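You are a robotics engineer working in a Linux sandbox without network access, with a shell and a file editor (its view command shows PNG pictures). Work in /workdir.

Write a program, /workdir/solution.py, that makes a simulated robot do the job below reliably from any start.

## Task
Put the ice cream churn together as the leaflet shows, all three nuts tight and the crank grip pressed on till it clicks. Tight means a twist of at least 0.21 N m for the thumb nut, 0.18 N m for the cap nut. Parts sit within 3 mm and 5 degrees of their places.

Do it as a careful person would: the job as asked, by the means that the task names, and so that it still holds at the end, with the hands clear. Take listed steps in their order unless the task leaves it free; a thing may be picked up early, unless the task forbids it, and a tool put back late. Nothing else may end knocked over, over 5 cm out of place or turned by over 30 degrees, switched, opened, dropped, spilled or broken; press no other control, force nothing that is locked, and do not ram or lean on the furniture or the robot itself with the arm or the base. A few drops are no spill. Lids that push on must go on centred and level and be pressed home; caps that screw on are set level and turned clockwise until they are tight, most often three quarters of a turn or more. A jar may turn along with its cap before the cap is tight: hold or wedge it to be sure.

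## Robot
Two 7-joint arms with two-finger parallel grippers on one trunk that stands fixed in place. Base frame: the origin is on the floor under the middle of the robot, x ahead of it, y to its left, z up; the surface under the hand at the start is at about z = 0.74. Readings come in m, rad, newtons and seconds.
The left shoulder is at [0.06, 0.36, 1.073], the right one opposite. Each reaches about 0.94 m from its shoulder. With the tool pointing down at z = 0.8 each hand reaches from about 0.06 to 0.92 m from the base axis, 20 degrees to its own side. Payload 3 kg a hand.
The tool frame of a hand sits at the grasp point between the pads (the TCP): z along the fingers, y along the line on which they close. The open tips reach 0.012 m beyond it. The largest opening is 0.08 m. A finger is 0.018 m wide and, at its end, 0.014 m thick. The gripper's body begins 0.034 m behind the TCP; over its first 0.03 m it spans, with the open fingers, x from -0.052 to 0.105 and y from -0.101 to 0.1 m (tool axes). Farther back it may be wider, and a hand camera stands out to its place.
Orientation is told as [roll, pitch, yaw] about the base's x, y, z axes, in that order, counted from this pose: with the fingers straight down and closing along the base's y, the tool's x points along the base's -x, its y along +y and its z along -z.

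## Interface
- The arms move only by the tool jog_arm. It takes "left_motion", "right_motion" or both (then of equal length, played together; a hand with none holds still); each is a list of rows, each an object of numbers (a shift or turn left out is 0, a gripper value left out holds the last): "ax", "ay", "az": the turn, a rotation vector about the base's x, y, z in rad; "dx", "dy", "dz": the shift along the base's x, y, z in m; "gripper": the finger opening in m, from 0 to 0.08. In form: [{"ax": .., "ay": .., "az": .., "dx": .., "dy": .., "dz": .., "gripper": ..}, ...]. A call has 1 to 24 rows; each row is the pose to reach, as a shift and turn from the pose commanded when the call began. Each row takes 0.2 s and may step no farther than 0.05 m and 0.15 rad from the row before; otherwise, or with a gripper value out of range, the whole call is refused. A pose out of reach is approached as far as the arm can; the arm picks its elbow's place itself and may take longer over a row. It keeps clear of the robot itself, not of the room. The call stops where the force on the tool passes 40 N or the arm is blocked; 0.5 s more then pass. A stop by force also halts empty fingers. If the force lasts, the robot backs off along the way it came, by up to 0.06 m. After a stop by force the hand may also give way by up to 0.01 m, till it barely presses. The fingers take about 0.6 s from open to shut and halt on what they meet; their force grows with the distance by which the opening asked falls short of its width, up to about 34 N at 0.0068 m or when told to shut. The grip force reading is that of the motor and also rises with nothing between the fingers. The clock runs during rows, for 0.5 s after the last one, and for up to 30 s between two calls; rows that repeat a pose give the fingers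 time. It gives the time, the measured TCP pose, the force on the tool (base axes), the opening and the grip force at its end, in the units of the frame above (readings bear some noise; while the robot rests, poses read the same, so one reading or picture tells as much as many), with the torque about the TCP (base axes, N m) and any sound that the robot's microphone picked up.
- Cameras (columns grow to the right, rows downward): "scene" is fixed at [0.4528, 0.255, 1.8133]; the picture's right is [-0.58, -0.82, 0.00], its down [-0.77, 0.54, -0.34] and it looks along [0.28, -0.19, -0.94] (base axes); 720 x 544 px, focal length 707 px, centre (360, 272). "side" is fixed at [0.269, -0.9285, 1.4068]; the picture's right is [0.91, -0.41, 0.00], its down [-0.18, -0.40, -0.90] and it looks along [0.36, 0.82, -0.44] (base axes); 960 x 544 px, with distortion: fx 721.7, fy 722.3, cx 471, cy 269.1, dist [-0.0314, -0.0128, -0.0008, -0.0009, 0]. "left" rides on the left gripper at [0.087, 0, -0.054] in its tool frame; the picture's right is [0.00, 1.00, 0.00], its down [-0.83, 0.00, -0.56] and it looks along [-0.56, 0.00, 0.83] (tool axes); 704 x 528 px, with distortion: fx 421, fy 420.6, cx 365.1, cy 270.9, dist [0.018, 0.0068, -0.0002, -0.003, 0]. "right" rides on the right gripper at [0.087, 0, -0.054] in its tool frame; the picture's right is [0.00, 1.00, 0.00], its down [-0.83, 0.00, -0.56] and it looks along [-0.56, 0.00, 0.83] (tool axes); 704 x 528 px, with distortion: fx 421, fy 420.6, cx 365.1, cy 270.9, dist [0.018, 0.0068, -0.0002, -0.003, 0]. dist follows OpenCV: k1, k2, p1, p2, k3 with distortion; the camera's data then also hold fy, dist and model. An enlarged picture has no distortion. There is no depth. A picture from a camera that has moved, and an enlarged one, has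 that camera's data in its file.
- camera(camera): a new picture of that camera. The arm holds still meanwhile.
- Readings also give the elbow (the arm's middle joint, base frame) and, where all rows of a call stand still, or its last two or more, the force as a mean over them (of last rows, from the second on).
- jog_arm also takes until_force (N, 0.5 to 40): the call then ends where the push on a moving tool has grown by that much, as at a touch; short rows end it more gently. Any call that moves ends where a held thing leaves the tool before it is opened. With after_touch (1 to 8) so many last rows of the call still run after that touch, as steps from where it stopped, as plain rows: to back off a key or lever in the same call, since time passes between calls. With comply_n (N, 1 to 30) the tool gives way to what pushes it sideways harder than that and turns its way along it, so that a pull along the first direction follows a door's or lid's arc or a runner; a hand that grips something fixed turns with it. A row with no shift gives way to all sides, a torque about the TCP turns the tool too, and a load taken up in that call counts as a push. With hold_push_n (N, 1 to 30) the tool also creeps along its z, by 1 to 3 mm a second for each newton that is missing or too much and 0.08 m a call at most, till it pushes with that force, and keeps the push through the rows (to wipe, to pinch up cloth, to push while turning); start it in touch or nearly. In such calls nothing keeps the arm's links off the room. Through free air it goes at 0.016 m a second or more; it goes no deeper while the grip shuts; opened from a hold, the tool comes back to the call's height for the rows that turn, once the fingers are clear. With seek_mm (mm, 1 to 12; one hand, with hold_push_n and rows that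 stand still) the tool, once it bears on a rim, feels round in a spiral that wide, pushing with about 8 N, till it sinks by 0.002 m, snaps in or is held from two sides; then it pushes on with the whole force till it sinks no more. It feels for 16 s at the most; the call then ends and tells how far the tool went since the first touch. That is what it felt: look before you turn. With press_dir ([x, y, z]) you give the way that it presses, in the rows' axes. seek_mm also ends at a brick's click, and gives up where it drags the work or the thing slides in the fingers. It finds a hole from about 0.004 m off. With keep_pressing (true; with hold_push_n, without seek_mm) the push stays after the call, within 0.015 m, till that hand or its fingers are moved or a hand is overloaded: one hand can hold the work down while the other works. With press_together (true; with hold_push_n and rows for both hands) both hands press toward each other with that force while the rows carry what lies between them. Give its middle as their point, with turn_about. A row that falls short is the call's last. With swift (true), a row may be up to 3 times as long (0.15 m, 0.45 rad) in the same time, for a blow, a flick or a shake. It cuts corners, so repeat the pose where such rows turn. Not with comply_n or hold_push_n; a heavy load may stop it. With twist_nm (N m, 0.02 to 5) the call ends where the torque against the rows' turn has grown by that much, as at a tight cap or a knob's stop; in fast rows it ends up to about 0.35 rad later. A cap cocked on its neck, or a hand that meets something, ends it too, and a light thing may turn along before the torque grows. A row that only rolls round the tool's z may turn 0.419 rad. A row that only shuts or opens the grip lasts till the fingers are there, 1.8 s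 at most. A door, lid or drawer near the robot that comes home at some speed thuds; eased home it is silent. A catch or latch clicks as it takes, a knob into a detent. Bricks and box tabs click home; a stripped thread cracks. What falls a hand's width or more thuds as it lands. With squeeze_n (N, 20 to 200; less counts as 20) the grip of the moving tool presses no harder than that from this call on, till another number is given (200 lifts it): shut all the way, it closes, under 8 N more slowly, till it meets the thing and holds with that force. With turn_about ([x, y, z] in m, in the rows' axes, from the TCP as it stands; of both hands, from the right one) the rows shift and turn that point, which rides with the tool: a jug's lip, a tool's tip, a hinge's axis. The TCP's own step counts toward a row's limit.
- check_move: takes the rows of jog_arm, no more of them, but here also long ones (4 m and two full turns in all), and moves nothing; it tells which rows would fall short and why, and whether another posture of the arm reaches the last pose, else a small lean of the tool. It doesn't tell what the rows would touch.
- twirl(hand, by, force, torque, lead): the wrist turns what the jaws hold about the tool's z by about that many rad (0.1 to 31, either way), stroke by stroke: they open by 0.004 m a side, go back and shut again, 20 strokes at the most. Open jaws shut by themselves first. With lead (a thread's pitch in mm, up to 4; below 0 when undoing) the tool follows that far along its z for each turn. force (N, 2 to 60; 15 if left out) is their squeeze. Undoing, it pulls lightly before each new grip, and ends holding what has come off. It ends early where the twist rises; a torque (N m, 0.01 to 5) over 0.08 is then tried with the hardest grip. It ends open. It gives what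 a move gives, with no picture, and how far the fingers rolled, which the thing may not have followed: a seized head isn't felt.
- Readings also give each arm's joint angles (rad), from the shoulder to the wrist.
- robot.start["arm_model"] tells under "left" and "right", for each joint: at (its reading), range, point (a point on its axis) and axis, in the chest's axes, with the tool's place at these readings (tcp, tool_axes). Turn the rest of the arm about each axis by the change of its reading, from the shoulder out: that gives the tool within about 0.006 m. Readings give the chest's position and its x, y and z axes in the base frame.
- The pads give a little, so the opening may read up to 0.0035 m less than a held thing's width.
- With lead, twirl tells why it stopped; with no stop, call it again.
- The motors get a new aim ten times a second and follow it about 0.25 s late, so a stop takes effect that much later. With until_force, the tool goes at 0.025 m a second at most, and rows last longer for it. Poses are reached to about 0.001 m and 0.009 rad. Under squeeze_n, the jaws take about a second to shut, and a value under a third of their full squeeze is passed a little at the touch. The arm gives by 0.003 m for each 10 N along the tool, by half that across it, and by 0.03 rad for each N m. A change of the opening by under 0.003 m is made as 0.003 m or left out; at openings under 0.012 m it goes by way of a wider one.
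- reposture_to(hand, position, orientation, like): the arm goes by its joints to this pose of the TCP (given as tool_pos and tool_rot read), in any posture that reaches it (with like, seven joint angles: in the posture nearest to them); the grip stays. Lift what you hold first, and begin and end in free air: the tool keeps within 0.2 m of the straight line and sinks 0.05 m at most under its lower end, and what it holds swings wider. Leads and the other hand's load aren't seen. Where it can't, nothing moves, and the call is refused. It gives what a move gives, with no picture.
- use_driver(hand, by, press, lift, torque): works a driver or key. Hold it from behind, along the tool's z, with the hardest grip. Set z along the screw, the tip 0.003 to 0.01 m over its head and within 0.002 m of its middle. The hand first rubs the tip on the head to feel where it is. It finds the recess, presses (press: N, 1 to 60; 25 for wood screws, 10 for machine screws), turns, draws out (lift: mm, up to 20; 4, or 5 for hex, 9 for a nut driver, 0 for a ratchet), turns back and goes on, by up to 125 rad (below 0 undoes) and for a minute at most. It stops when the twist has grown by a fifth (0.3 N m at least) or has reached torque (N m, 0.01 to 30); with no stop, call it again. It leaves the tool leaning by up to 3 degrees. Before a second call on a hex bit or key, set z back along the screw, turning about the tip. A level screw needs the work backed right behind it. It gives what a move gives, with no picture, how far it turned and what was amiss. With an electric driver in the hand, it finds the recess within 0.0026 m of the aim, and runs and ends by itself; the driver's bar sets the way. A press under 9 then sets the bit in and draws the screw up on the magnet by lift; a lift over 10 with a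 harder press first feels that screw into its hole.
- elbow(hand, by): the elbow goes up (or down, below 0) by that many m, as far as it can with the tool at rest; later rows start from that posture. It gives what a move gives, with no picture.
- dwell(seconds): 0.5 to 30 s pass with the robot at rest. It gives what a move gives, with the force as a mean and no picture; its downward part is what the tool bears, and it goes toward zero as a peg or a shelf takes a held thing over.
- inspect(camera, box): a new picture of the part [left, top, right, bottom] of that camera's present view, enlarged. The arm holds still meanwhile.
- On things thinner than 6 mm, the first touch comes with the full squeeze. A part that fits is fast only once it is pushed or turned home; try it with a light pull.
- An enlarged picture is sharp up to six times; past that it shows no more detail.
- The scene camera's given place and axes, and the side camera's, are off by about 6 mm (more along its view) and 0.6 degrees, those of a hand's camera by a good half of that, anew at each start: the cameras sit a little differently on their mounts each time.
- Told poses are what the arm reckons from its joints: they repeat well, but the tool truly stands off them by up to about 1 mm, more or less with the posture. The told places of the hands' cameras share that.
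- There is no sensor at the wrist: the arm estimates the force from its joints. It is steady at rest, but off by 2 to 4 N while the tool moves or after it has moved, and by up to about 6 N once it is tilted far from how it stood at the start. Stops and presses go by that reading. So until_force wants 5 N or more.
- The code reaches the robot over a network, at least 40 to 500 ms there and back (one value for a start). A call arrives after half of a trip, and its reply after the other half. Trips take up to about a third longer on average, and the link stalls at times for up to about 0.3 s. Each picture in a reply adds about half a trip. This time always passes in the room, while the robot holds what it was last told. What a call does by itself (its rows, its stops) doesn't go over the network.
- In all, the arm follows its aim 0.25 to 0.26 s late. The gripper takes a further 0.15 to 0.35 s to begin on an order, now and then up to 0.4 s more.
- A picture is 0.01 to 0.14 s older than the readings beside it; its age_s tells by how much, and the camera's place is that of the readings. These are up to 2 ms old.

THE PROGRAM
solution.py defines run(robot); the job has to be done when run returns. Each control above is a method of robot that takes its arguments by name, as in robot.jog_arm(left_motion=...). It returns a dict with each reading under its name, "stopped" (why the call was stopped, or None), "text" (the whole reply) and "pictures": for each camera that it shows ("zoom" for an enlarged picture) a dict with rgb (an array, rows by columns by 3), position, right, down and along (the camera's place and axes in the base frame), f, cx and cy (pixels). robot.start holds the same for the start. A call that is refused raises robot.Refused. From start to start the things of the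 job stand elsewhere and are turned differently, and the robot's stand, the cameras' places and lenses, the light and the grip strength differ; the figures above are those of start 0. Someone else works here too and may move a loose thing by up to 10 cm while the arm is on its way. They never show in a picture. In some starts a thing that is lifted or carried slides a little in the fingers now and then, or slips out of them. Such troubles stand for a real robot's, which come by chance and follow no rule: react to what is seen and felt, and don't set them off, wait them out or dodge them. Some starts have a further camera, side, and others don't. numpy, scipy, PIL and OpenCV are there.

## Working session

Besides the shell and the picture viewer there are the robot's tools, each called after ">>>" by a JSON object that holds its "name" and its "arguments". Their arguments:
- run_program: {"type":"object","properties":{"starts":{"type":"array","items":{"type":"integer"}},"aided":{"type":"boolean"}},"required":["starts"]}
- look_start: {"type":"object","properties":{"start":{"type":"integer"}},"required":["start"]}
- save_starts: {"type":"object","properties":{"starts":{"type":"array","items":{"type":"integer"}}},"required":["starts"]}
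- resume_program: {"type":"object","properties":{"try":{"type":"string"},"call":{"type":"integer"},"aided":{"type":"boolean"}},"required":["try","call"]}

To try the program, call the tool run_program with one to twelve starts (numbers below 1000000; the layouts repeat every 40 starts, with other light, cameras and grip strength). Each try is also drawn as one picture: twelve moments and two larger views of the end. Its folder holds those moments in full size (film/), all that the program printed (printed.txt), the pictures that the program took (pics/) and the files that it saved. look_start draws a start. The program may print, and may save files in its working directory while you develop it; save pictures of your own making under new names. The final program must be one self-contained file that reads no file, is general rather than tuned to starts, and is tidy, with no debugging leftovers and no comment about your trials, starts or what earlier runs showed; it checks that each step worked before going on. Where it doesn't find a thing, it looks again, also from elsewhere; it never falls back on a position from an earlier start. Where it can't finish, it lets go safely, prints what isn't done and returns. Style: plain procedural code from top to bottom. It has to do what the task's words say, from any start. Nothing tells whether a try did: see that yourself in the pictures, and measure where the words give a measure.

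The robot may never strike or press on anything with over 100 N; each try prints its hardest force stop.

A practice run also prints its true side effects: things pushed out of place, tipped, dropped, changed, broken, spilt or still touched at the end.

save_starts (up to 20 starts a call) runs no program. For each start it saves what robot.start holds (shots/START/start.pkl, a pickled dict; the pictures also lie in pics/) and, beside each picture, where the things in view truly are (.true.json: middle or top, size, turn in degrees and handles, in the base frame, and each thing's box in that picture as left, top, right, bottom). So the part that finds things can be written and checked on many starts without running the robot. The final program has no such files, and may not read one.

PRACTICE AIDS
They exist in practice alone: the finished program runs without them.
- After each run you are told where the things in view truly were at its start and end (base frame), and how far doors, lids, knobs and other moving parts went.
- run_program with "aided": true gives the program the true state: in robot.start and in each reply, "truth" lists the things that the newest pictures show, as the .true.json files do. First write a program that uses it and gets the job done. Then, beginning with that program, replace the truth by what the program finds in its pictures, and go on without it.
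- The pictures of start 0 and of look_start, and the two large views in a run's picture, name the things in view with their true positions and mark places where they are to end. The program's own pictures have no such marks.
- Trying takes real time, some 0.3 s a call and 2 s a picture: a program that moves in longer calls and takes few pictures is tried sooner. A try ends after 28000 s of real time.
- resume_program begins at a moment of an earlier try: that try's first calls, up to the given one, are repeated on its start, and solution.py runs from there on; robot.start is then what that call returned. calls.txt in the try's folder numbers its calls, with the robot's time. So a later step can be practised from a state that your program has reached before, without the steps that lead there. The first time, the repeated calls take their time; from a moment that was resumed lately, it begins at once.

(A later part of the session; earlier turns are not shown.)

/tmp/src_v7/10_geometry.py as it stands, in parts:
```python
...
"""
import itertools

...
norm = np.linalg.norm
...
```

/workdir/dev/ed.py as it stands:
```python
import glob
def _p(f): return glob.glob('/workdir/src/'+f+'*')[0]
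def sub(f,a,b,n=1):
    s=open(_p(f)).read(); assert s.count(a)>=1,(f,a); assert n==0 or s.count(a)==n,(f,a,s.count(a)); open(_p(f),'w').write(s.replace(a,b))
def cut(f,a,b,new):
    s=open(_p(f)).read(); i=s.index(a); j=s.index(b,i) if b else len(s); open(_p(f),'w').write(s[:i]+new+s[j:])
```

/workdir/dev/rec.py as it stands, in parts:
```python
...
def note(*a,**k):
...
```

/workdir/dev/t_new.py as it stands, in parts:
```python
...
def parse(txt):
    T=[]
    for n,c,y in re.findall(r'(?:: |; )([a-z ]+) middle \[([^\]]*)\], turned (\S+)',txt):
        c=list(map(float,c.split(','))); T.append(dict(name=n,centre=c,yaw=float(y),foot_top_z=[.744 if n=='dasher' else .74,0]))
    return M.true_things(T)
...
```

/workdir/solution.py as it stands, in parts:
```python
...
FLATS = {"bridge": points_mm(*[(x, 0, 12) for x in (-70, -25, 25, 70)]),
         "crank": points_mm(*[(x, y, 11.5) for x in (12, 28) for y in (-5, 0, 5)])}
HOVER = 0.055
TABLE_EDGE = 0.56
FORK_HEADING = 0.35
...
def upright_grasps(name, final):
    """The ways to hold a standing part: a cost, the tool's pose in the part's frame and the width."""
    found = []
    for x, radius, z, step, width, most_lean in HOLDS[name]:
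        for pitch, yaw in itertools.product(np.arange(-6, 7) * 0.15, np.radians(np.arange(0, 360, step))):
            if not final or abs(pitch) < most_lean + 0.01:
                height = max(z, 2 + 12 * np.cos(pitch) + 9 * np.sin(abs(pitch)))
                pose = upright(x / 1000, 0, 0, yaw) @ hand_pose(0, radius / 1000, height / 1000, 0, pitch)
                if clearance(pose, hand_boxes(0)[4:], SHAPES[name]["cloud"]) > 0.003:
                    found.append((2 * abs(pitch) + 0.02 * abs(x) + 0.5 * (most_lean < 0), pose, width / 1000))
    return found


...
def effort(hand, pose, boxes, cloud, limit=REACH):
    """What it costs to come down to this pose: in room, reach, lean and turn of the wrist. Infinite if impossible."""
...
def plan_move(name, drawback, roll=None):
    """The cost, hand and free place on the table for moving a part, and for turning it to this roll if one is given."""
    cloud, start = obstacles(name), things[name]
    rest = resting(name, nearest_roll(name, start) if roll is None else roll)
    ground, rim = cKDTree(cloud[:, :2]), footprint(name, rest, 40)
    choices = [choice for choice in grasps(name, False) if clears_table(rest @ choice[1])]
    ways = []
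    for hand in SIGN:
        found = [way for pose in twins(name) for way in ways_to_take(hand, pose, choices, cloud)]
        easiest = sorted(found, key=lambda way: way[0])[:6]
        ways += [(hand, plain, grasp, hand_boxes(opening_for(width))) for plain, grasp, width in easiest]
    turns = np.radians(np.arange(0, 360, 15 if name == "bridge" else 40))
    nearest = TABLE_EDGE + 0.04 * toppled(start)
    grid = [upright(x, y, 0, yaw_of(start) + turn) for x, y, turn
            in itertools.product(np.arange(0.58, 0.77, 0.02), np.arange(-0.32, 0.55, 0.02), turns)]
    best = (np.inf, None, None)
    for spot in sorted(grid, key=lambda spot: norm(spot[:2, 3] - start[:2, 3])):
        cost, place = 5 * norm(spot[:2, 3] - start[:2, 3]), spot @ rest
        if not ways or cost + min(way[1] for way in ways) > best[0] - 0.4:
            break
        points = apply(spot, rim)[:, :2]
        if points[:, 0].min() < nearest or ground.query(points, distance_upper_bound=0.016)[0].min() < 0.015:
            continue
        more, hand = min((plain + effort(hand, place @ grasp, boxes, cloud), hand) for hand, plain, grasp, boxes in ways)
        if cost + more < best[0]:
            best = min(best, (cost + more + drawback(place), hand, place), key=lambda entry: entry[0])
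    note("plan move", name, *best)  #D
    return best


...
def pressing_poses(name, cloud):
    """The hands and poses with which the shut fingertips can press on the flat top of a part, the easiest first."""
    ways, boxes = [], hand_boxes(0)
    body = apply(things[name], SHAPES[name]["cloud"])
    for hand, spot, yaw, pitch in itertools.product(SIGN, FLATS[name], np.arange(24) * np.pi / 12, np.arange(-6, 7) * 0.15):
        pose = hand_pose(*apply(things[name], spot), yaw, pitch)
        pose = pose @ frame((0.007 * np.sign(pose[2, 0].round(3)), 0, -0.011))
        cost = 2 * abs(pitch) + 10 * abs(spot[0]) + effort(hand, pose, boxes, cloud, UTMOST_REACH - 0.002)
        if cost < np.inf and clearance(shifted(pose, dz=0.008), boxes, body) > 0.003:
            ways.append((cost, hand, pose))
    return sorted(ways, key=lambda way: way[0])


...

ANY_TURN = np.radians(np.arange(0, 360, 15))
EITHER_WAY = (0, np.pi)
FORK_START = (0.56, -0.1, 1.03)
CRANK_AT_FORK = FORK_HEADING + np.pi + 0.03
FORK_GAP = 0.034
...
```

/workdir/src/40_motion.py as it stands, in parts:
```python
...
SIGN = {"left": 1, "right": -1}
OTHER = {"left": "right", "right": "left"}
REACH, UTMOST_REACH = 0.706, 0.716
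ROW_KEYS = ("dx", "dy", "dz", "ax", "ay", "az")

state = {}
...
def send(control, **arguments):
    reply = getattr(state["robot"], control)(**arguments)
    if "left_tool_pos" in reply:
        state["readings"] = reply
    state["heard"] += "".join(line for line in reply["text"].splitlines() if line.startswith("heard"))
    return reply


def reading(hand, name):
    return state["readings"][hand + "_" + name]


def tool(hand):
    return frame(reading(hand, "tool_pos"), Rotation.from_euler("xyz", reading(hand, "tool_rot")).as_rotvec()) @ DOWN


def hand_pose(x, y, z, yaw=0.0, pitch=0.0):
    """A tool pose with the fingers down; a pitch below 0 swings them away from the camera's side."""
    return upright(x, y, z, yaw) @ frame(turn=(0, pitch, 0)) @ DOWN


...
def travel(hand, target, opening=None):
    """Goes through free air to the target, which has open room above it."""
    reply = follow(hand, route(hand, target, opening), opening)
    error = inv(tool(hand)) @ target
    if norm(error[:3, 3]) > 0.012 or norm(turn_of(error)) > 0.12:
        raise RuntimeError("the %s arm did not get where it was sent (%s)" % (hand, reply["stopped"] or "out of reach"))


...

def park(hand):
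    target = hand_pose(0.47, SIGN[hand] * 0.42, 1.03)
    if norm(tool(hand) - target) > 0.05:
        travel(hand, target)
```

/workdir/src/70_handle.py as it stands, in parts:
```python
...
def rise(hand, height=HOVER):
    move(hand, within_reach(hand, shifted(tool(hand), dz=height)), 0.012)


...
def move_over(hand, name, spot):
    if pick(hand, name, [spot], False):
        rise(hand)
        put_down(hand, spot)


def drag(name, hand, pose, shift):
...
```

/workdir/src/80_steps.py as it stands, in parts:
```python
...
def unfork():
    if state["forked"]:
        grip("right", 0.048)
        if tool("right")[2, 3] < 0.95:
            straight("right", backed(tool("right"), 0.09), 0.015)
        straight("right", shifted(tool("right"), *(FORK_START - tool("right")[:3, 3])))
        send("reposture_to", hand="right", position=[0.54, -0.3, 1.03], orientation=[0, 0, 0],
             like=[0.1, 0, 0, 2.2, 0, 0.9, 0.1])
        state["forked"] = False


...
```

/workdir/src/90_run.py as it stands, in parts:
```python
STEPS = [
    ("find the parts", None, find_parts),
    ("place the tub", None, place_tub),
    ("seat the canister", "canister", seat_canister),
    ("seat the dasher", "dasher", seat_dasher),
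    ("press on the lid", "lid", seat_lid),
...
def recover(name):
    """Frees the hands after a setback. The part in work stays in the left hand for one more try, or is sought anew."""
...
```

>>> {"name": "resume_program", "arguments": {"try": "052_start101", "call": 122, "aided": true}}

```text
start 101: the program ran to its end; ended at 525 s after 144 calls; force stops 0; side effects: none; picture: runs/060_start101/film.png
truly, at the start (base frame, m): churn tub middle [0.785, 0.145, 0.821], turned -78.0 degrees; churn canister middle [0.606, 0.312, 0.79], turned -82.0 degrees; dasher middle [0.854, 0.357, 0.82], turned -87.0 degrees; canister lid middle [0.707, 0.508, 0.753], turned -80.0 degrees; churn bridge middle [0.749, -0.029, 0.746], turned 10.0 degrees; churn crank middle [0.858, -0.126, 0.758], turned -128.0 degrees; thumb nut middle [0.592, -0.064, 0.747], turned -66.0 degrees; thumb nut middle [0.671, -0.105, 0.747], turned -104.0 degrees; cap nut middle [0.78, -0.13, 0.75], turned -69.0 degrees; crank grip middle [0.691, -0.189, 0.763], turned -74.0 degrees
truly, at the end (base frame, m): churn tub middle [0.761, 0.181, 0.821], turned -87.0 degrees; churn canister middle [0.761, 0.18, 0.804], turned -169.0 degrees; dasher middle [0.761, 0.18, 0.834], turned -87.0 degrees; canister lid middle [0.761, 0.18, 0.859], turned -136.0 degrees; churn bridge middle [0.762, 0.182, 0.882], turned -87.0 degrees; churn crank middle [0.858, -0.126, 0.758], turned -128.0 degrees; thumb nut middle [0.592, -0.064, 0.747], turned -66.0 degrees; thumb nut middle [0.671, -0.105, 0.747], turned -104.0 degrees; cap nut middle [0.78, -0.13, 0.75], turned -69.0 degrees; crank grip middle [0.691, -0.189, 0.763], turned -74.0 degrees; jar lid middle [0.676, -0.705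, 0.76], turned -90.0 degrees
0 y-87.0 t0.0] off=(-3.2 -3.9 -0.0)  ERR(0.6 0.2 0.0) 0.0
The churn is put together.
                                                                                                                                                                                                                                                                                                                                                                                                                                                                                                                                                                                                                                                                                                                                                                                                                                                                                                                                                                                                                                                                                                                                                                                                                                                
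END 4 seated
```

```bash
cd /workdir; grep -v '^ *$' $(ls -d runs/060*)/printed.txt | grep -v -E 'near|find' | cut -c1-190
```

```text
0 t254 == setup 
2 t259 calibrate left 0.74 
7 t270 close tub 0.58 [762.6 156.0 740.0 y-84.5 t0.0] off=(-1.4 2.1 0.0) all=0.58  ERR(0.6 1.0 0.0) -0.5
7 t270 == lug y 
10 t274 close tub 0.57 [762.5 154.5 740.0 y-83.9 t0.0] off=(-0.1 -1.5 -0.0) all=0.57  ERR(0.5 -0.5 0.0) 0.1
10 t274 goal tub [762.5 199.5 740.0 y-83.9 t0.0]  ERR(0.5 44.5 0.0) 0.1
13 t277 close tub 0.54 [762.2 154.9 740.0 y-84.1 t0.0] off=(-0.3 0.4 -0.0) all=0.54  ERR(0.2 -0.1 0.0) -0.1
16 t283 close tub 0.46 [761.5 153.4 740.0 y-83.4 t0.0] off=(-0.7 -1.5 0.0) all=0.46  ERR(-0.5 -1.6 0.0) 0.6
22 t294 pick tub 0.0279 [761.5 153.4 740.0 y-83.4 t0.0] hand=left cost=2.05 lean=0.0000 x=-0.0960  ERR(-0.5 -1.6 0.0) 0.6
28 t307 close tub 0.59 [761.0 195.7 740.0 y-84.9 t0.0] off=(0.1 0.8 0.0) all=0.59  ERR(-0.0 -0.3 0.0) 0.1
28 t307 now tub [761.0 195.7 740.0 y-84.9 t0.0] off=(-1.5 -3.7 -0.0)  ERR(-0.0 -0.3 0.0) 0.1
28 t307 == lug x 
31 t310 close tub 0.58 [761.4 196.0 740.0 y-84.9 t0.0] off=(0.5 0.3 0.0) all=0.58  ERR(0.4 -0.0 0.0) 0.1
31 t310 goal tub [731.4 196.0 740.0 y-84.9 t0.0]  ERR(-29.6 -0.0 0.0) 0.1
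34 t313 close tub 0.56 [761.7 196.3 740.0 y-84.9 t0.0] off=(0.3 0.3 -0.0) all=0.56  ERR(0.7 0.3 0.0) 0.1
37 t319 close tub 0.47 [760.8 194.2 740.0 y-83.9 t0.0] off=(-0.9 -2.1 0.0) all=0.47  ERR(-0.2 -1.8 0.0) 1.1
43 t331 pick tub 0.0279 [760.8 194.2 740.0 y-83.9 t0.0] hand=left cost=3.73 lean=0.0000 x=-0.0960  ERR(-0.2 -1.8 0.0) 1.1
49 t342 close tub 0.56 [734.5 198.1 740.0 y-83.7 t0.0] off=(0.9 1.4 0.0) all=0.56  ERR(0.5 -0.9 0.0) 0.3
49 t342 now tub [734.5 198.1 740.0 y-83.7 t0.0] off=(3.1 2.1 0.0)  ERR(0.5 -0.9 0.0) 0.3
49 t342 == lay on the bridge 
52 t345 close tub 0.57 [734.0 198.4 740.0 y-84.0 t0.0] off=(-0.6 0.3 -0.0) all=0.57  ERR(-0.0 -0.6 0.0) 0.0
52 t345 plan move bridge 4.99 right [680.0 -20.0 740.0 y-34.6 t0.0]  ERR(-107.0 -43.0 -0.0) -45.6
55 t357 calibrate right 0.72 
59 t368 close bridge 0.88 [787.2 24.4 740.0 y10.7 t0.0] off=(1.3 1.2 -0.0) all=0.88  ERR(0.2 1.4 -0.0) -0.3
65 t379 pick bridge 0.0319 [787.2 24.4 740.0 y10.7 t0.0] hand=right cost=3.91 lean=0.75 x=-0.0600  ERR(0.2 1.4 -0.0) -0.3
69 t387 held bridge 0.93 [679.5 -19.5 758.9 y-34.7 t0.7] off=(-0.3 -0.3 0.2) turn=(-3.1 -11.4 2.9)  ERR(-0.5 0.5 -1.1) 0.3
79 t411 close bridge 0.83 [679.0 -20.1 740.0 y-35.1 t0.0] off=(-1.0 0.3 -0.0) all=0.83  ERR(-1.0 0.9 -0.0) -0.1
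85 t423 pick bridge 0.0319 [679.0 -20.1 740.0 y-35.1 t0.0] hand=left cost=-0.32 lean=0.0000 x=0.0000  ERR(-1.0 0.9 -0.0) -0.1
88 t429 held bridge 0.79 [734.6 195.6 927.6 y-84.1 t0.4] off=(-2.6 -0.0 0.9) turn=(-1.2 -1.2 3.9)  ERR(-0.4 -0.4 -0.4) -0.1
94 t445 slide bridge [733.9 198.1 874.6 y-84.1 t0.3] short=-0.0014 force=(0.1 -2.1 1.8)  ERR(-1.1 2.1 -54.4) -0.1
97 t448 confirm bridge 0.61 [733.3 200.0 876.0 y-84.3 t0.0] off=(-0.7 1.6 -0.0)  ERR(-0.7 1.0 -0.0) -0.3
97 t448 == bridge y 
100 t453 close tub 0.57 [734.4 199.0 740.0 y-84.2 t0.0] off=(0.5 0.7 0.0) all=0.57  ERR(0.4 0.0 0.0) -0.2
100 t453 goal tub [734.4 159.0 740.0 y-84.2 t0.0]  ERR(0.4 -40.0 0.0) -0.2
103 t456 close tub 0.60 [733.8 198.4 740.0 y-84.4 t0.0] off=(-0.6 -0.7 0.0) all=0.60  ERR(-0.2 -0.6 0.0) -0.4
106 t461 close tub 0.58 [734.3 196.4 740.0 y-84.3 t0.0] off=(0.5 -2.0 0.0) all=0.58  ERR(0.3 -2.6 0.0) -0.3
112 t473 pick tub 0.0319 [734.3 196.4 740.0 y-84.3 t0.0] hand=left cost=1.38 lean=0.0000 x=0.0283  ERR(0.3 -2.6 0.0) -0.3
118 t484 close tub 0.59 [734.9 164.9 740.0 y-85.2 t0.0] off=(1.0 2.9 0.0) all=0.59  ERR(-0.1 -0.1 0.0) -0.2
118 t484 now tub [734.9 164.9 740.0 y-85.2 t0.0] off=(0.5 5.9 -0.0)  ERR(-0.1 -0.1 0.0) -0.2
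118 t484 == bridge x 
121 t488 close tub 0.60 [734.8 165.1 740.0 y-85.2 t0.0] off=(-0.0 0.2 0.0) all=0.60  ERR(-0.2 0.1 0.0) -0.2
121 t488 goal tub [764.8 185.1 740.0 y-85.2 t0.0]  ERR(29.8 20.1 0.0) -0.2
124 t491 close tub 0.60 [734.7 165.0 740.0 y-85.2 t0.0] off=(-0.2 -0.1 0.0) all=0.60  ERR(-0.3 -0.0 0.0) -0.2
127 t496 close tub 0.58 [734.3 163.6 740.0 y-84.8 t0.0] off=(-0.3 -1.4 0.0) all=0.58  ERR(-0.7 -1.4 0.0) 0.2
133 t508 pick tub 0.0319 [734.3 163.6 740.0 y-84.8 t0.0] hand=left cost=2.40 lean=0.0000 x=-0.0317  ERR(-0.7 -1.4 0.0) 0.2
139 t520 close tub 0.59 [761.6 181.2 740.0 y-87.0 t0.0] off=(-0.6 -1.0 0.0) all=0.59  ERR(0.6 0.2 0.0) 0.0
139 t520 now tub [761.6 181.2 740.0 y-87.0 t0.0] off=(-3.2 -3.9 -0.0)  ERR(0.6 0.2 0.0) 0.0
The churn is put together.
END 4 seated
```

```bash
cd /workdir; grep -v '^ *$' runs/058_start121/printed.txt | grep -v near | tail -42 | cut -c1-200; grep -h '\[text\].*out of reach' runs/058*/printed.txt runs/052*/printed.txt | cut -c1-220
```

```text
442 t1134 find second nut 0.42 [698.7 175.0 752.2 y99.5 t90.0] all=0.19 0.42 0.14 
Setback while trying to tighten the second thumb nut: the second nut is nowhere to be seen
442 t1134 == tighten the second thumb nut 
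445 t1140 close tub 0.59 [785.0 152.0 740.0 y-97.7 t0.0] off=(0.0 -0.1 -0.0) all=0.59 
447 t1144 find second nut 0.41 [533.3 111.1 752.2 y-91.6 t90.0] all=0.19 0.41 0.06 
450 t1153 find second nut 0.51 [534.8 66.3 752.2 y-93.8 t90.0] all=0.23 0.51 0.00 
454 t1162 close second nut 0.25 [521.2 60.7 752.2 y91.5 t90.0] off=(-13.6 -5.6 -0.0) all=0.20 0.25 
454 t1162 find second nut 0.21 [700.5 115.7 740.0 y33.7 t0.0] all=0.21 0.11 0.09 
454 t1162 find second nut 0.46 [534.8 47.7 752.2 y-94.1 t90.0] all=0.23 0.46 0.00 
457 t1170 close second nut 0.24 [510.1 45.2 752.2 y91.5 t90.0] off=(-24.6 -2.5 0.0) all=0.18 0.24 
457 t1170 find second nut 0.27 [528.8 -91.7 752.2 y-62.5 t90.0] all=0.20 0.27 0.11 
457 t1170 find second nut 0.23 [818.3 -204.1 740.0 y42.2 t0.0] all=0.23 0.21 0.00 
460 t1182 close tub 0.57 [784.9 152.2 740.0 y-97.8 t0.0] off=(-0.1 0.1 0.0) all=0.57 
461 t1182 churn second nut 0.49 [795.8 244.9 882.0 y-57.1 t0.1] 
463 t1186 find second nut 0.38 [831.2 -215.7 752.2 y-54.2 t90.0] all=0.20 0.38 0.17 
466 t1195 find second nut 0.24 [815.5 -203.1 740.0 y45.1 t0.0] all=0.24 0.23 0.00 
469 t1203 find second nut 0.26 [753.8 332.1 752.2 y-14.9 t90.0] all=0.18 0.26 0.08 
471 t1209 find second nut 0.33 [748.2 368.1 752.2 y-122.2 t90.0] all=0.15 0.33 0.09 
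474 t1219 find second nut 0.17 [779.2 74.5 740.0 y24.0 t0.0] all=0.17 0.15 0.00 
477 t1227 find second nut 0.57 [526.1 -106.4 752.2 y-72.8 t90.0] all=0.34 0.57 0.21 
481 t1238 close second nut 0.12 [527.4 -94.3 752.2 y-77.9 t90.0] off=(1.2 12.1 0.0) all=0.12 0.09 
481 t1238 find second nut 0.26 [700.0 125.7 740.0 y19.6 t0.0] all=0.26 0.20 0.00 
481 t1238 find second nut 0.53 [527.9 308.0 752.2 y-105.7 t90.0] all=0.34 0.53 0.21 
485 t1252 close second nut 0.17 [527.4 322.2 752.2 y-97.3 t90.0] off=(-0.5 14.2 -0.0) all=0.17 0.11 
485 t1252 find second nut 0.27 [742.3 365.3 752.2 y-103.3 t90.0] all=0.26 0.27 0.00 
485 t1252 find second nut 0.47 [531.3 321.3 752.2 y-105.7 t90.0] all=0.34 0.47 0.21 
488 t1262 close second nut 0.13 [519.7 332.9 752.2 y81.6 t90.0] off=(-11.6 11.6 0.0) all=0.13 0.13 
488 t1262 find second nut 0.28 [745.0 313.9 752.2 y178.5 t90.0] all=0.22 0.28 0.00 
488 t1262 find second nut 0.40 [514.8 -30.2 752.2 y86.8 t90.0] all=0.34 0.40 0.21 
491 t1276 find second nut 0.17 [767.4 88.6 752.2 y-22.9 t90.0] all=0.00 0.17 0.00 
494 t1284 find second nut 0.33 [696.7 177.8 752.2 y100.0 t90.0] all=0.27 0.33 0.12 
Setback while trying to tighten the second thumb nut: the second nut is nowhere to be seen
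494 t1284 == tighten the second thumb nut 
497 t1290 close tub 0.59 [785.1 152.1 740.0 y-97.7 t0.0] off=(0.2 -0.0 0.0) all=0.59 
499 t1294 find second nut 0.36 [830.6 -215.6 752.2 y-52.6 t90.0] all=0.18 0.36 0.00 
502 t1303 find second nut 0.28 [831.0 -206.5 752.2 y-19.2 t90.0] all=0.23 0.28 0.00 
506 t1312 close tub 0.59 [784.8 152.1 740.0 y-96.9 t0.0] off=(-0.3 -0.0 0.0) all=0.59 
507 t1312 churn second nut 0.53 [794.3 244.1 882.2 y-75.5 t0.1] 
  [text] 508 left hand out of reach, approached as far as the arm can: row 3 (row 3: joint 1 at its end (1 is at the shoulder); short by 0.038 m and 0.0 rad)
Setback while trying to tighten the second thumb nut: the left arm did not get where it was sent (out of reach)
Not done: tighten the second thumb nut; put on the crank; tighten the cap nut; press on the grip; set the crank square
END 5 seated
  [text] 394 right hand out of reach, approached as far as the arm can: row 6 (row 6: joint 5 at its end (1 is at the shoulder); short by 0.005 m and 0.0 rad)
  [text] 451 right hand out of reach, approached as far as the arm can: row 6 (row 6: joint 5 at its end (1 is at the shoulder); short by 0.005 m and 0.0 rad)
  [text] 412 left hand out of reach, approached as far as the arm can: row 1 (row 1: the arm would meet the other arm; short by 0.012 m and 0.087 rad)
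  [text] 508 left hand out of reach, approached as far as the arm can: row 3 (row 3: joint 1 at its end (1 is at the shoulder); short by 0.038 m and 0.0 rad)
  [text] 379 right hand out of reach, approached as far as the arm can: row 6 (row 6: joint 5 at its end (1 is at the shoulder); short by 0.038 m and 0.0 rad)
  [text] 401 right hand out of reach, approached as far as the arm can: row 7 (row 7: joint 5 at its end (1 is at the shoulder); short by 0.034 m and 0.017 rad)
  [text] 423 right hand out of reach, approached as far as the arm can: row 7 (row 7: joint 5 at its end (1 is at the shoulder); short by 0.013 m and 0.0 rad)
  [text] 544 right hand out of reach, approached as far as the arm can: row 7 (row 7: joint 5 at its end (1 is at the shoulder); short by 0.036 m and 0.0 rad)
  [text] 535 right hand out of reach, approached as far as the arm can: row 6 (row 6: joint 5 at its end (1 is at the shoulder); short by 0.004 m and 0.0 rad)
  [text] 503 right hand out of reach, approached as far as the arm can: row 6 (row 6: joint 5 at its end (1 is at the shoulder); short by 0.007 m and 0.0 rad)
  [text] 466 right hand out of reach, approached as far as the arm can: row 6 (row 6: joint 5 at its end (1 is at the shoulder); short by 0.038 m and 0.0 rad)
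  [text] 428 right hand out of reach, approached as far as the arm can: row 7 (row 7: joint 5 at its end (1 is at the shoulder); short by 0.037 m and 0.017 rad)
  [text] 404 right hand out of reach, approached as far as the arm can: row 5 (row 5: joint 5 at its end (1 is at the shoulder); short by 0.013 m and 0.0 rad)
  [text] 462 right hand out of reach, approached as far as the arm can: row 5 (row 5: joint 5 at its end (1 is at the shoulder); short by 0.005 m and 0.0 rad)
  [text] 484 right hand out of reach, approached as far as the arm can: row 6 (row 6: joint 5 at its end (1 is at the shoulder); short by 0.008 m and 0.0 rad)
  [text] 412 right hand out of reach, approached as far as the arm can: row 6 (row 6: joint 5 at its end (1 is at the shoulder); short by 0.017 m and 0.0 rad)
  [text] 19 left hand out of reach, approached as far as the arm can: row 1 (row 1: the arm is stretched; short by 0.0 m and 0.052 rad)
  [text] 440 right hand out of reach, approached as far as the arm can: row 6 (row 6: joint 5 at its end (1 is at the shoulder); short by 0.011 m and 0.017 rad)
  [text] 496 right hand out of reach, approached as far as the arm can: row 6 (row 6: joint 5 at its end (1 is at the shoulder); short by 0.01 m and 0.0 rad)
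  [text] 469 right hand out of reach, approached as far as the arm can: row 5 (row 5: joint 5 at its end (1 is at the shoulder); short by 0.016 m and 0.0 rad)
  [text] 469 right hand out of reach, approached as far as the arm can: row 5 (row 5: joint 5 at its end (1 is at the shoulder); short by 0.004 m and 0.0 rad)
  [text] 473 right hand out of reach, approached as far as the arm can: row 5 (row 5: joint 5 at its end (1 is at the shoulder); short by 0.012 m and 0.0 rad)
  [text] 405 right hand out of reach, approached as far as the arm can: row 5 (row 5: joint 5 at its end (1 is at the shoulder); short by 0.009 m and 0.0 rad)
```

```bash
cd /workdir; for s in 126 127 128 103; do echo "-- $s"; grep -v '^ *$' runs/058_start$s/printed.txt | grep -v near | grep -B4 -A8 'did not get hold' | cut -c1-190; done
```

```text
-- 126
74 t150 == press on the lid 
77 t153 close tub 0.58 [691.8 159.4 740.0 y-106.9 t0.0] off=(-0.0 0.1 0.0) all=0.58  ERR(0.8 -0.6 0.0) 0.1
80 t159 close lid 0.70 [805.2 504.0 740.0 y-0.0 t0.0] off=(-0.4 -0.4 -0.0) all=0.70  ERR(0.2 -0.0 -0.0)
86 t168 pick lid 0.0000 [805.2 504.0 740.0 y-0.0 t0.0] hand=left cost=-0.42 lean=0.0000 x=0.0000  ERR(0.2 -0.0 -0.0)
Setback while trying to press on the lid: the fingers did not get hold of the lid
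88 t171 == press on the lid 
93 t177 close tub 0.58 [692.0 159.5 740.0 y-107.0 t0.0] off=(0.2 0.1 0.0) all=0.58  ERR(1.0 -0.5 0.0) 0.0
94 t177 shaft dasher 0.77 [692.5 159.5 758.0 y72.9 t0.4] off=(0.3 0.0 -0.0)  ERR(1.5 -0.5 -0.0) -0.1
96 t181 find lid 0.70 [858.2 451.3 740.0 y0.0 t0.0] all=0.70  ERR(-0.8 1.3 0.0)
99 t186 close lid 0.78 [859.0 450.5 740.0 y0.0 t0.0] off=(0.8 -0.8 -0.0) all=0.78 0.78  ERR(0.0 0.5 -0.0)
102 t190 close tub 0.59 [691.8 159.3 740.0 y-107.0 t0.0] off=(-0.2 -0.1 0.0) all=0.59  ERR(0.8 -0.7 0.0) -0.0
105 t195 close lid 0.74 [859.6 450.3 740.0 y0.0 t0.0] off=(0.6 -0.1 0.0) all=0.74 0.74  ERR(0.6 0.3 -0.0)
110 t204 pick lid 0.0313 [859.6 450.3 740.0 y0.0 t0.0] hand=left cost=0.18 lean=0.30 x=0.0000  ERR(0.6 0.3 -0.0)
-- 127
46 t128 plan move canister 0.56 left [700.0 520.0 740.0 y-12.6 t0.0]  ERR(35.0 39.0 18.0)
50 t146 close canister 0.65 [704.6 511.8 784.9 y127.4 t90.0] off=(-0.3 0.0 0.0) all=0.65 0.56 0.65 0.56 0.65 0.56  ERR(39.6 30.8 62.9)
53 t156 close canister 0.69 [705.0 511.8 784.9 y127.4 t90.0] off=(0.5 0.0 -0.0) all=0.69 0.63 0.69 0.63 0.68 0.63  ERR(40.0 30.8 62.9)
58 t172 pick canister 0.0000 [705.0 511.8 784.9 y127.4 t90.0] hand=left cost=0.19 lean=0.93 x=-0.0437  ERR(40.0 30.8 62.9)
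Setback while trying to seat the canister: the fingers did not get hold of the canister
60 t176 == seat the canister 
66 t187 close tub 0.57 [732.1 157.6 740.0 y-95.2 t0.0] off=(0.4 -0.3 0.0) all=0.57  ERR(1.1 -1.4 0.0) -0.2
68 t192 find canister 0.33 [913.9 256.9 740.0 y-0.0 t0.0] all=0.33 0.20 0.19  ERR(233.9 -242.1 18.0)
71 t204 find canister 0.17 [904.0 158.7 740.0 y0.0 t0.0] all=0.17 0.00 0.00  ERR(224.0 -340.3 18.0)
75 t212 close tub 0.56 [732.2 157.4 740.0 y-95.1 t0.0] off=(0.1 -0.2 0.0) all=0.56  ERR(1.2 -1.6 0.0) -0.1
76 t212 churn canister 0.59 [704.8 153.8 747.9 y-94.6 t9.0]  ERR(24.8 -345.2 25.9)
78 t223 find canister 0.31 [914.9 257.9 740.0 y0.0 t0.0] all=0.31 0.18 0.20  ERR(234.9 -241.1 18.0)
81 t235 find canister 0.17 [904.5 159.0 740.0 y0.0 t0.0] all=0.17 0.00 0.00  ERR(224.5 -340.0 18.0)
-- 128
163 t318 == tighten the first thumb nut 
166 t323 close tub 0.56 [768.1 130.4 740.0 y-87.5 t0.0] off=(0.7 0.3 0.0) all=0.56  ERR(1.1 -0.6 0.0) -0.5
169 t328 close first nut 0.87 [679.1 -115.9 740.0 y45.6 t0.0] off=(1.3 -1.5 -0.0) all=0.87  ERR(0.1 -0.9 -0.0) -0.4
172 t335 pick first nut 0.0000 [679.1 -115.9 740.0 y45.6 t0.0] hand=left cost=0.93 lean=0.0000 x=0.0000  ERR(0.1 -0.9 -0.0) -0.4
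Setback while trying to tighten the first thumb nut: the fingers did not get hold of the first nut
174 t338 == tighten the first thumb nut 
179 t345 close tub 0.58 [768.1 130.3 740.0 y-87.7 t0.0] off=(0.1 -0.0 0.0) all=0.58  ERR(1.1 -0.7 0.0) -0.7
181 t349 find first nut 0.78 [733.1 -165.1 740.0 y-13.3 t0.0] all=0.78 0.59 0.54  ERR(1.1 0.9 -0.0) 0.7
185 t359 close first nut 0.87 [733.2 -165.5 740.0 y-14.7 t0.0] off=(0.2 -0.3 0.0) all=0.87 0.87 0.49  ERR(1.2 0.5 0.0) -0.7
189 t370 close tub 0.56 [768.3 130.3 740.0 y-86.8 t0.0] off=(0.2 -0.1 0.0) all=0.56  ERR(1.3 -0.7 0.0) 0.2
189 t370 plan move first nut 1.11 right [660.0 -100.0 740.0 y-14.7 t0.0]  ERR(56.0 43.0 0.0) 9.3
193 t383 close first nut 0.89 [733.3 -165.1 740.0 y-12.3 t0.0] off=(0.1 0.4 0.0) all=0.89 0.89 0.42 0.56 0.40  ERR(1.3 0.9 0.0) 1.7
199 t396 pick first nut 0.0268 [733.3 -165.1 740.0 y-12.3 t0.0] hand=right cost=0.0190 lean=0.0000 x=0.0000  ERR(1.3 0.9 0.0) 1.7
-- 103
187 t329 == tighten the first thumb nut 
190 t334 close tub 0.53 [782.8 140.1 740.0 y-91.1 t0.0] off=(-0.2 -0.2 -0.0) all=0.53  ERR(0.8 -0.9 0.0) -0.1
193 t338 close first nut 0.89 [587.1 -117.1 740.0 y5.8 t0.0] off=(0.7 2.4 -0.0) all=0.89  ERR(-0.9 -0.1 -0.0) -1.2
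199 t347 pick first nut 0.0000 [587.1 -117.1 740.0 y5.8 t0.0] hand=left cost=0.34 lean=0.0000 x=0.0000  ERR(-0.9 -0.1 -0.0) -1.2
Setback while trying to tighten the first thumb nut: the fingers did not get hold of the first nut
201 t350 == tighten the first thumb nut 
206 t356 close tub 0.59 [783.3 140.4 740.0 y-91.5 t0.0] off=(0.5 0.3 0.0) all=0.59  ERR(1.3 -0.6 0.0) -0.5
208 t360 find first nut 0.79 [639.3 -87.8 740.0 y10.5 t0.0] all=0.79 0.51 0.45  ERR(-1.7 -1.8 -0.0) 1.5
211 t370 calibrate right 0.74 
214 t374 close first nut 0.89 [640.4 -85.6 740.0 y9.5 t0.0] off=(1.1 2.2 0.0) all=0.89 0.88 0.42 0.25  ERR(-0.6 0.4 0.0) 0.5
218 t386 close tub 0.57 [783.1 140.7 740.0 y-91.6 t0.0] off=(-0.2 0.3 0.0) all=0.57  ERR(1.1 -0.3 0.0) -0.6
221 t390 close first nut 0.90 [639.9 -86.6 740.0 y69.0 t0.0] off=(-0.4 -1.0 0.0) all=0.90 0.90  ERR(-1.1 -0.6 0.0) 0.0
224 t399 pick first nut 0.0276 [639.9 -86.6 740.0 y69.0 t0.0] hand=left cost=1.81 lean=0.0000 x=0.0000  ERR(-1.1 -0.6 0.0) 0.0
```

```bash
cd /workdir/dev; python3 - <<'EOF'
from ed import *
sub('40','''def park(hand):
    target = hand_pose(0.47, SIGN[hand] * 0.42, 1.03)
    if norm(tool(hand) - target) > 0.05:
        travel(hand, target)
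''','''def wound_up(hand):
    return abs(np.array(reading(hand, "joint angles"))[[0, 2]]).max() > 1.7


def park(hand):
    """Takes a hand out of the way, and unwinds the arm there if its upper joints have turned far."""
    target = hand_pose(0.47, SIGN[hand] * 0.42, 1.03)
    if norm(tool(hand) - target) > 0.05:
        travel(hand, target)
    if wound_up(hand):
        with contextlib.suppress(state["robot"].Refused):
            send("reposture_to", hand=hand, position=target[:3, 3].tolist(), orientation=[0, 0, 0], like=USUAL_POSTURE)
        note("unwound", hand, np.array(reading(hand, "joint angles")) / 1000)  #D
''')
sub('40','''ROW_KEYS =''','''USUAL_POSTURE = [0.1, 0, 0, 2.2, 0, 0.9, 0.1]
ROW_KEYS =''')
sub('80','''position=[0.54, -0.3, 1.03], orientation=[0, 0, 0],
             like=[0.1, 0, 0, 2.2, 0, 0.9, 0.1])''','''position=[0.54, -0.3, 1.03], orientation=[0, 0, 0], like=USUAL_POSTURE)''')
sub('10','import itertools','import contextlib\nimport itertools')
sub('90','''                rise(hand)
        elif''','''                rise(hand)
            if wound_up(hand):
                park(hand)
        elif''')
EOF
cd ..; head -22 src/10_geometry.py; cat > dev/exp_wind.py <<'EOF'

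def _wind(hand, q1, pos):
    def step():
        park(OTHER[hand]); travel(hand, hand_pose(*pos))
        try:
            send("reposture_to", hand=hand, position=list(pos), orientation=[0, 0, 0], like=[q1, .1, -q1, 2.2, 0, .9, 0])
        except state["robot"].Refused as e: print("refused", e)
        note("wound", hand, np.array(reading(hand, "joint angles")) / 1000)
        recover(None)
        note("after", hand, tool(hand), np.array(reading(hand, "joint angles")) / 1000)
    return step
STEPS[:] = [STEPS[0]] + [("wind", None, _wind(h, q, (x, .25 * SIGN[h], 1.08))) for h in SIGN for q, x in ((2.7, .56), (-2.7, .62), (2.0, .5))]
MOST_SETBACKS = 2
EOF
dev/mk dev/exp_wind.py
```

```text
"""Puts the ice cream churn together as its leaflet shows.

The left arm assembles. The right arm brings over what the left cannot reach
and holds the crank while the cap nut is tightened. Parts are found by fitting
the edges of their known shapes to the pictures of the hand cameras.
"""
import contextlib
import itertools

import cv2
import numpy as np
from scipy.spatial import ConvexHull, cKDTree
from scipy.spatial.transform import Rotation

# ---------------------------------------------------------------- frames

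TABLE = 0.74
DOWN = np.diag([-1.0, 1.0, -1.0, 1.0])
inv = np.linalg.inv
norm = np.linalg.norm


2017 solution.py
```

>>> {"name": "run_program", "arguments": {"starts": [121], "aided": true}}

```text
start 121: the program ran to its end; ended at 106 s after 29 calls; force stops 0; side effects: none; picture: runs/061_start121/film.png
truly, at the start (base frame, m): churn tub middle [0.785, 0.153, 0.821], turned -96.0 degrees; churn canister middle [0.61, 0.302, 0.79], turned -75.0 degrees; dasher middle [0.77, 0.354, 0.82], turned -107.0 degrees; canister lid middle [0.839, 0.51, 0.753], turned -117.0 degrees; churn bridge middle [0.679, -0.014, 0.746], turned -10.0 degrees; churn crank middle [0.855, -0.095, 0.758], turned -100.0 degrees; thumb nut middle [0.628, -0.116, 0.747], turned -108.0 degrees; thumb nut middle [0.681, -0.15, 0.747], turned -93.0 degrees; cap nut middle [0.733, -0.127, 0.75], turned -83.0 degrees; crank grip middle [0.822, -0.208, 0.763], turned -80.0 degrees; dasher stand middle [0.77, 0.354, 0.751], turned -107.0 degrees
truly, at the end (base frame, m): churn tub middle [0.785, 0.153, 0.821], turned -96.0 degrees; churn canister middle [0.61, 0.302, 0.79], turned -75.0 degrees; dasher middle [0.77, 0.354, 0.82], turned -107.0 degrees; canister lid middle [0.839, 0.51, 0.753], turned -117.0 degrees; churn bridge middle [0.679, -0.014, 0.746], turned -10.0 degrees; churn crank middle [0.855, -0.095, 0.758], turned -100.0 degrees; thumb nut middle [0.628, -0.116, 0.747], turned -108.0 degrees; thumb nut middle [0.681, -0.15, 0.747], turned -93.0 degrees; cap nut middle [0.733, -0.127, 0.75], turned -83.0 degrees; crank grip middle [0.822, -0.208, 0.763], turned -80.0 degrees; dasher stand middle [0.77, 0.354, 0.751], turned -107.0 degrees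; jar lid middle [0.676, -0.705, 0.76], turned -90.0 degrees
9.7 1030.2 y180.0 t0.0] (-0.2 -0.4 0.1 2.6 0.0 0.9 -0.2) 
The churn is put together.
                                                                                                                                                                                                                                                                                                                                                                                                                                                                                                                                                                                                                                                                                                                                                                                                                                                                                                                                                                                                                                                                                                                                                                                                                                                
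END 0 seated
```

```bash
cd /workdir; grep -v '^ *$' $(ls -d runs/061*)/printed.txt | grep -v -E 'near|find' | cut -c1-220
```

```text
3 t4 calibrate left 0.78 
5 t7 == wind 
7 t22 wound left (2.6 0.1 -2.4 2.2 0.1 1.1 0.1) 
9 t30 unwound left (-0.3 -0.4 0.1 2.6 0.0 0.9 -0.2) 
9 t30 after left [470.1 419.8 1029.6 y179.8 t0.2] (-0.3 -0.4 0.1 2.6 0.0 0.9 -0.2) 
9 t30 == wind 
11 t38 wound left (-2.4 -0.1 2.6 2.0 0.0 1.1 0.2) 
13 t45 unwound left (-0.3 -0.4 0.1 2.6 0.0 0.9 -0.2) 
13 t45 after left [470.0 420.0 1030.0 y-179.8 t0.2] (-0.3 -0.4 0.1 2.6 0.0 0.9 -0.2) 
13 t45 == wind 
15 t54 wound left (2.1 0.7 -2.1 2.3 0.6 1.3 -0.3) 
17 t61 unwound left (-0.3 -0.4 0.1 2.6 0.0 0.9 -0.2) 
17 t61 after left [469.5 420.7 1029.7 y180.0 t0.3] (-0.3 -0.4 0.1 2.6 0.0 0.9 -0.2) 
17 t61 == wind 
19 t69 wound right (2.6 0.1 -2.4 2.2 0.1 1.1 0.1) 
21 t77 unwound right (-0.3 -0.4 0.1 2.6 0.0 0.9 -0.2) 
21 t77 after right [470.3 -419.8 1030.6 y-179.9 t0.2] (-0.3 -0.4 0.1 2.6 0.0 0.9 -0.2) 
21 t77 == wind 
23 t84 wound right (-2.5 -0.1 2.6 2.0 0.0 1.1 0.2) 
25 t92 unwound right (-0.3 -0.4 0.1 2.6 0.0 0.9 -0.2) 
25 t92 after right [469.9 -420.3 1029.9 y-179.9 t0.1] (-0.3 -0.4 0.1 2.6 0.0 0.9 -0.2) 
25 t92 == wind 
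27 t99 wound right (2.1 0.7 -2.1 2.3 0.6 1.3 -0.2) 
29 t106 unwound right (-0.2 -0.4 0.1 2.6 0.0 0.9 -0.2) 
29 t106 after right [470.5 -419.7 1030.2 y180.0 t0.0] (-0.2 -0.4 0.1 2.6 0.0 0.9 -0.2) 
The churn is put together.
END 0 seated
```

```bash
cd /workdir; dev/mk final; awk 'length>120{print FILENAME": "FNR": "length}' solution.py; grep -n 'note(\|#D\|on_setback' solution.py; python3 -m pyflakes solution.py 2>&1 | head; python3 - <<'EOF'
import ast,re
src=open('/workdir/solution.py').read(); t=ast.parse(src)
defs=[n.name for n in t.body if isinstance(n,ast.FunctionDef)]+[x.id for n in t.body if isinstance(n,ast.Assign) for tt in n.targets for x in ast.walk(tt) if isinstance(x,ast.Name)]
print([d for d in defs if len(re.findall(r'\b'+d+r'\b',src))<2])
import builtins
names={n.id for n in ast.walk(t) if isinstance(n,ast.Name) and isinstance(n.ctx,ast.Load)}
stored={n.id for n in ast.walk(t) if isinstance(n,ast.Name) and not isinstance(n.ctx,ast.Load)}|{a.arg for a in ast.walk(t) if isinstance(a,ast.arg)}|{n.name for n in ast.walk(t) if isinstance(n,(ast.FunctionDef,ast.ExceptHandler))}|{a.asname or a.name for n in ast.walk(t) if isinstance(n,(ast.Import,ast.ImportFrom)) for a in n.names}
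print(names-stored-set(dir(builtins)))
EOF
```

```text
1915 solution.py
solution.py: 1126: 121
solution.py: 1163: 124
python3.13: No module named pyflakes
[]
set()
```

```bash
cd /workdir; sed -n '1126p;1163p' solution.py; cd dev; python3 - <<'EOF'
from ed import *
sub('60','''        more, hand = min((plain + effort(hand, place @ grasp, boxes, cloud), hand) for hand, plain, grasp, boxes in ways)
''','''        more, hand = min((plain + effort(hand, place @ grasp, boxes, cloud), hand)
                         for hand, plain, grasp, boxes in ways)
''')
sub('60','''    for hand, spot, yaw, pitch in itertools.product(SIGN, FLATS[name], np.arange(24) * np.pi / 12, np.arange(-6, 7) * 0.15):
''','''    for hand, spot, yaw, pitch in itertools.product(SIGN, FLATS[name], ANY_TURN, LEANS):
''')
sub('60','itertools.product(np.arange(-6, 7) * 0.15, np.radians','itertools.product(LEANS, np.radians')
sub('80','''ANY_TURN = np.radians(np.arange(0, 360, 15))
''','')
sub('60','''HOVER = 0.055
''','''ANY_TURN = np.radians(np.arange(0, 360, 15))
LEANS = np.arange(-6, 7) * 0.15
HOVER = 0.055
''')
EOF
cd ..; dev/mk; timeout 300 python3 dev/t_new.py | cut -c1-400; dev/mk final; awk 'length>120{print FILENAME": "FNR": "length}' solution.py; cp solution.py /tmp/solution_v8.py; rm -rf /tmp/src_v8; cp -r src /tmp/src_v8
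```

```text
        more, hand = min((plain + effort(hand, place @ grasp, boxes, cloud), hand) for hand, plain, grasp, boxes in ways)
    for hand, spot, yaw, pitch in itertools.product(SIGN, FLATS[name], np.arange(24) * np.pi / 12, np.arange(-6, 7) * 0.15):
2006 solution.py
canist -0.3(l0.00 x0) 1s | dasher 0.0(l0.00 x0) 0s | lid -0.4(l0.00 x0) 1s | bridge R1.7(l0.15 x0)>600,0 r0 0.1(l0.00 x0) 4s | first  0.1(l0.00 x0) 0s | second R0.1(l0.00 x0)>580,-199 r0 -0.1(l0.00 x0) 6s | crank DRAGR(l0.75 s0.713)[-92. -38.] R2.4(l0.30 x54)>700,-39 r0 0.5(l0.00 x0) 6s | cap nu R0.3(l0.00 x0)>680,-79 r0 0.0(l0.00 x0) 4s | grip -0.1(l0.00 x0) 0s | 
canist -0.4(l0.00 x0) 1s | dasher 0.1(l0.00 x0) 0s | lid -0.0(l0.00 x0) 1s | bridge DRAGR(l0.45 s0.696)[ -0. -45.] R2.3(l0.15 x0)>720,-39 r0 1.6(l0.00 x-10) 19s | first  0.0(l0.00 x0) 0s | second R0.1(l0.00 x0)>620,-159 r0 0.2(l0.00 x0) 2s | crank R2.5(l0.30 x54)>680,-99 r0 0.7(l0.00 x0) 4s | cap nu 0.3(l0.00 x0) 0s | grip R-0.3(l0.00 x0)>680,-99 r0 0.0(l0.00 x0) 4s | 
1917 solution.py
```

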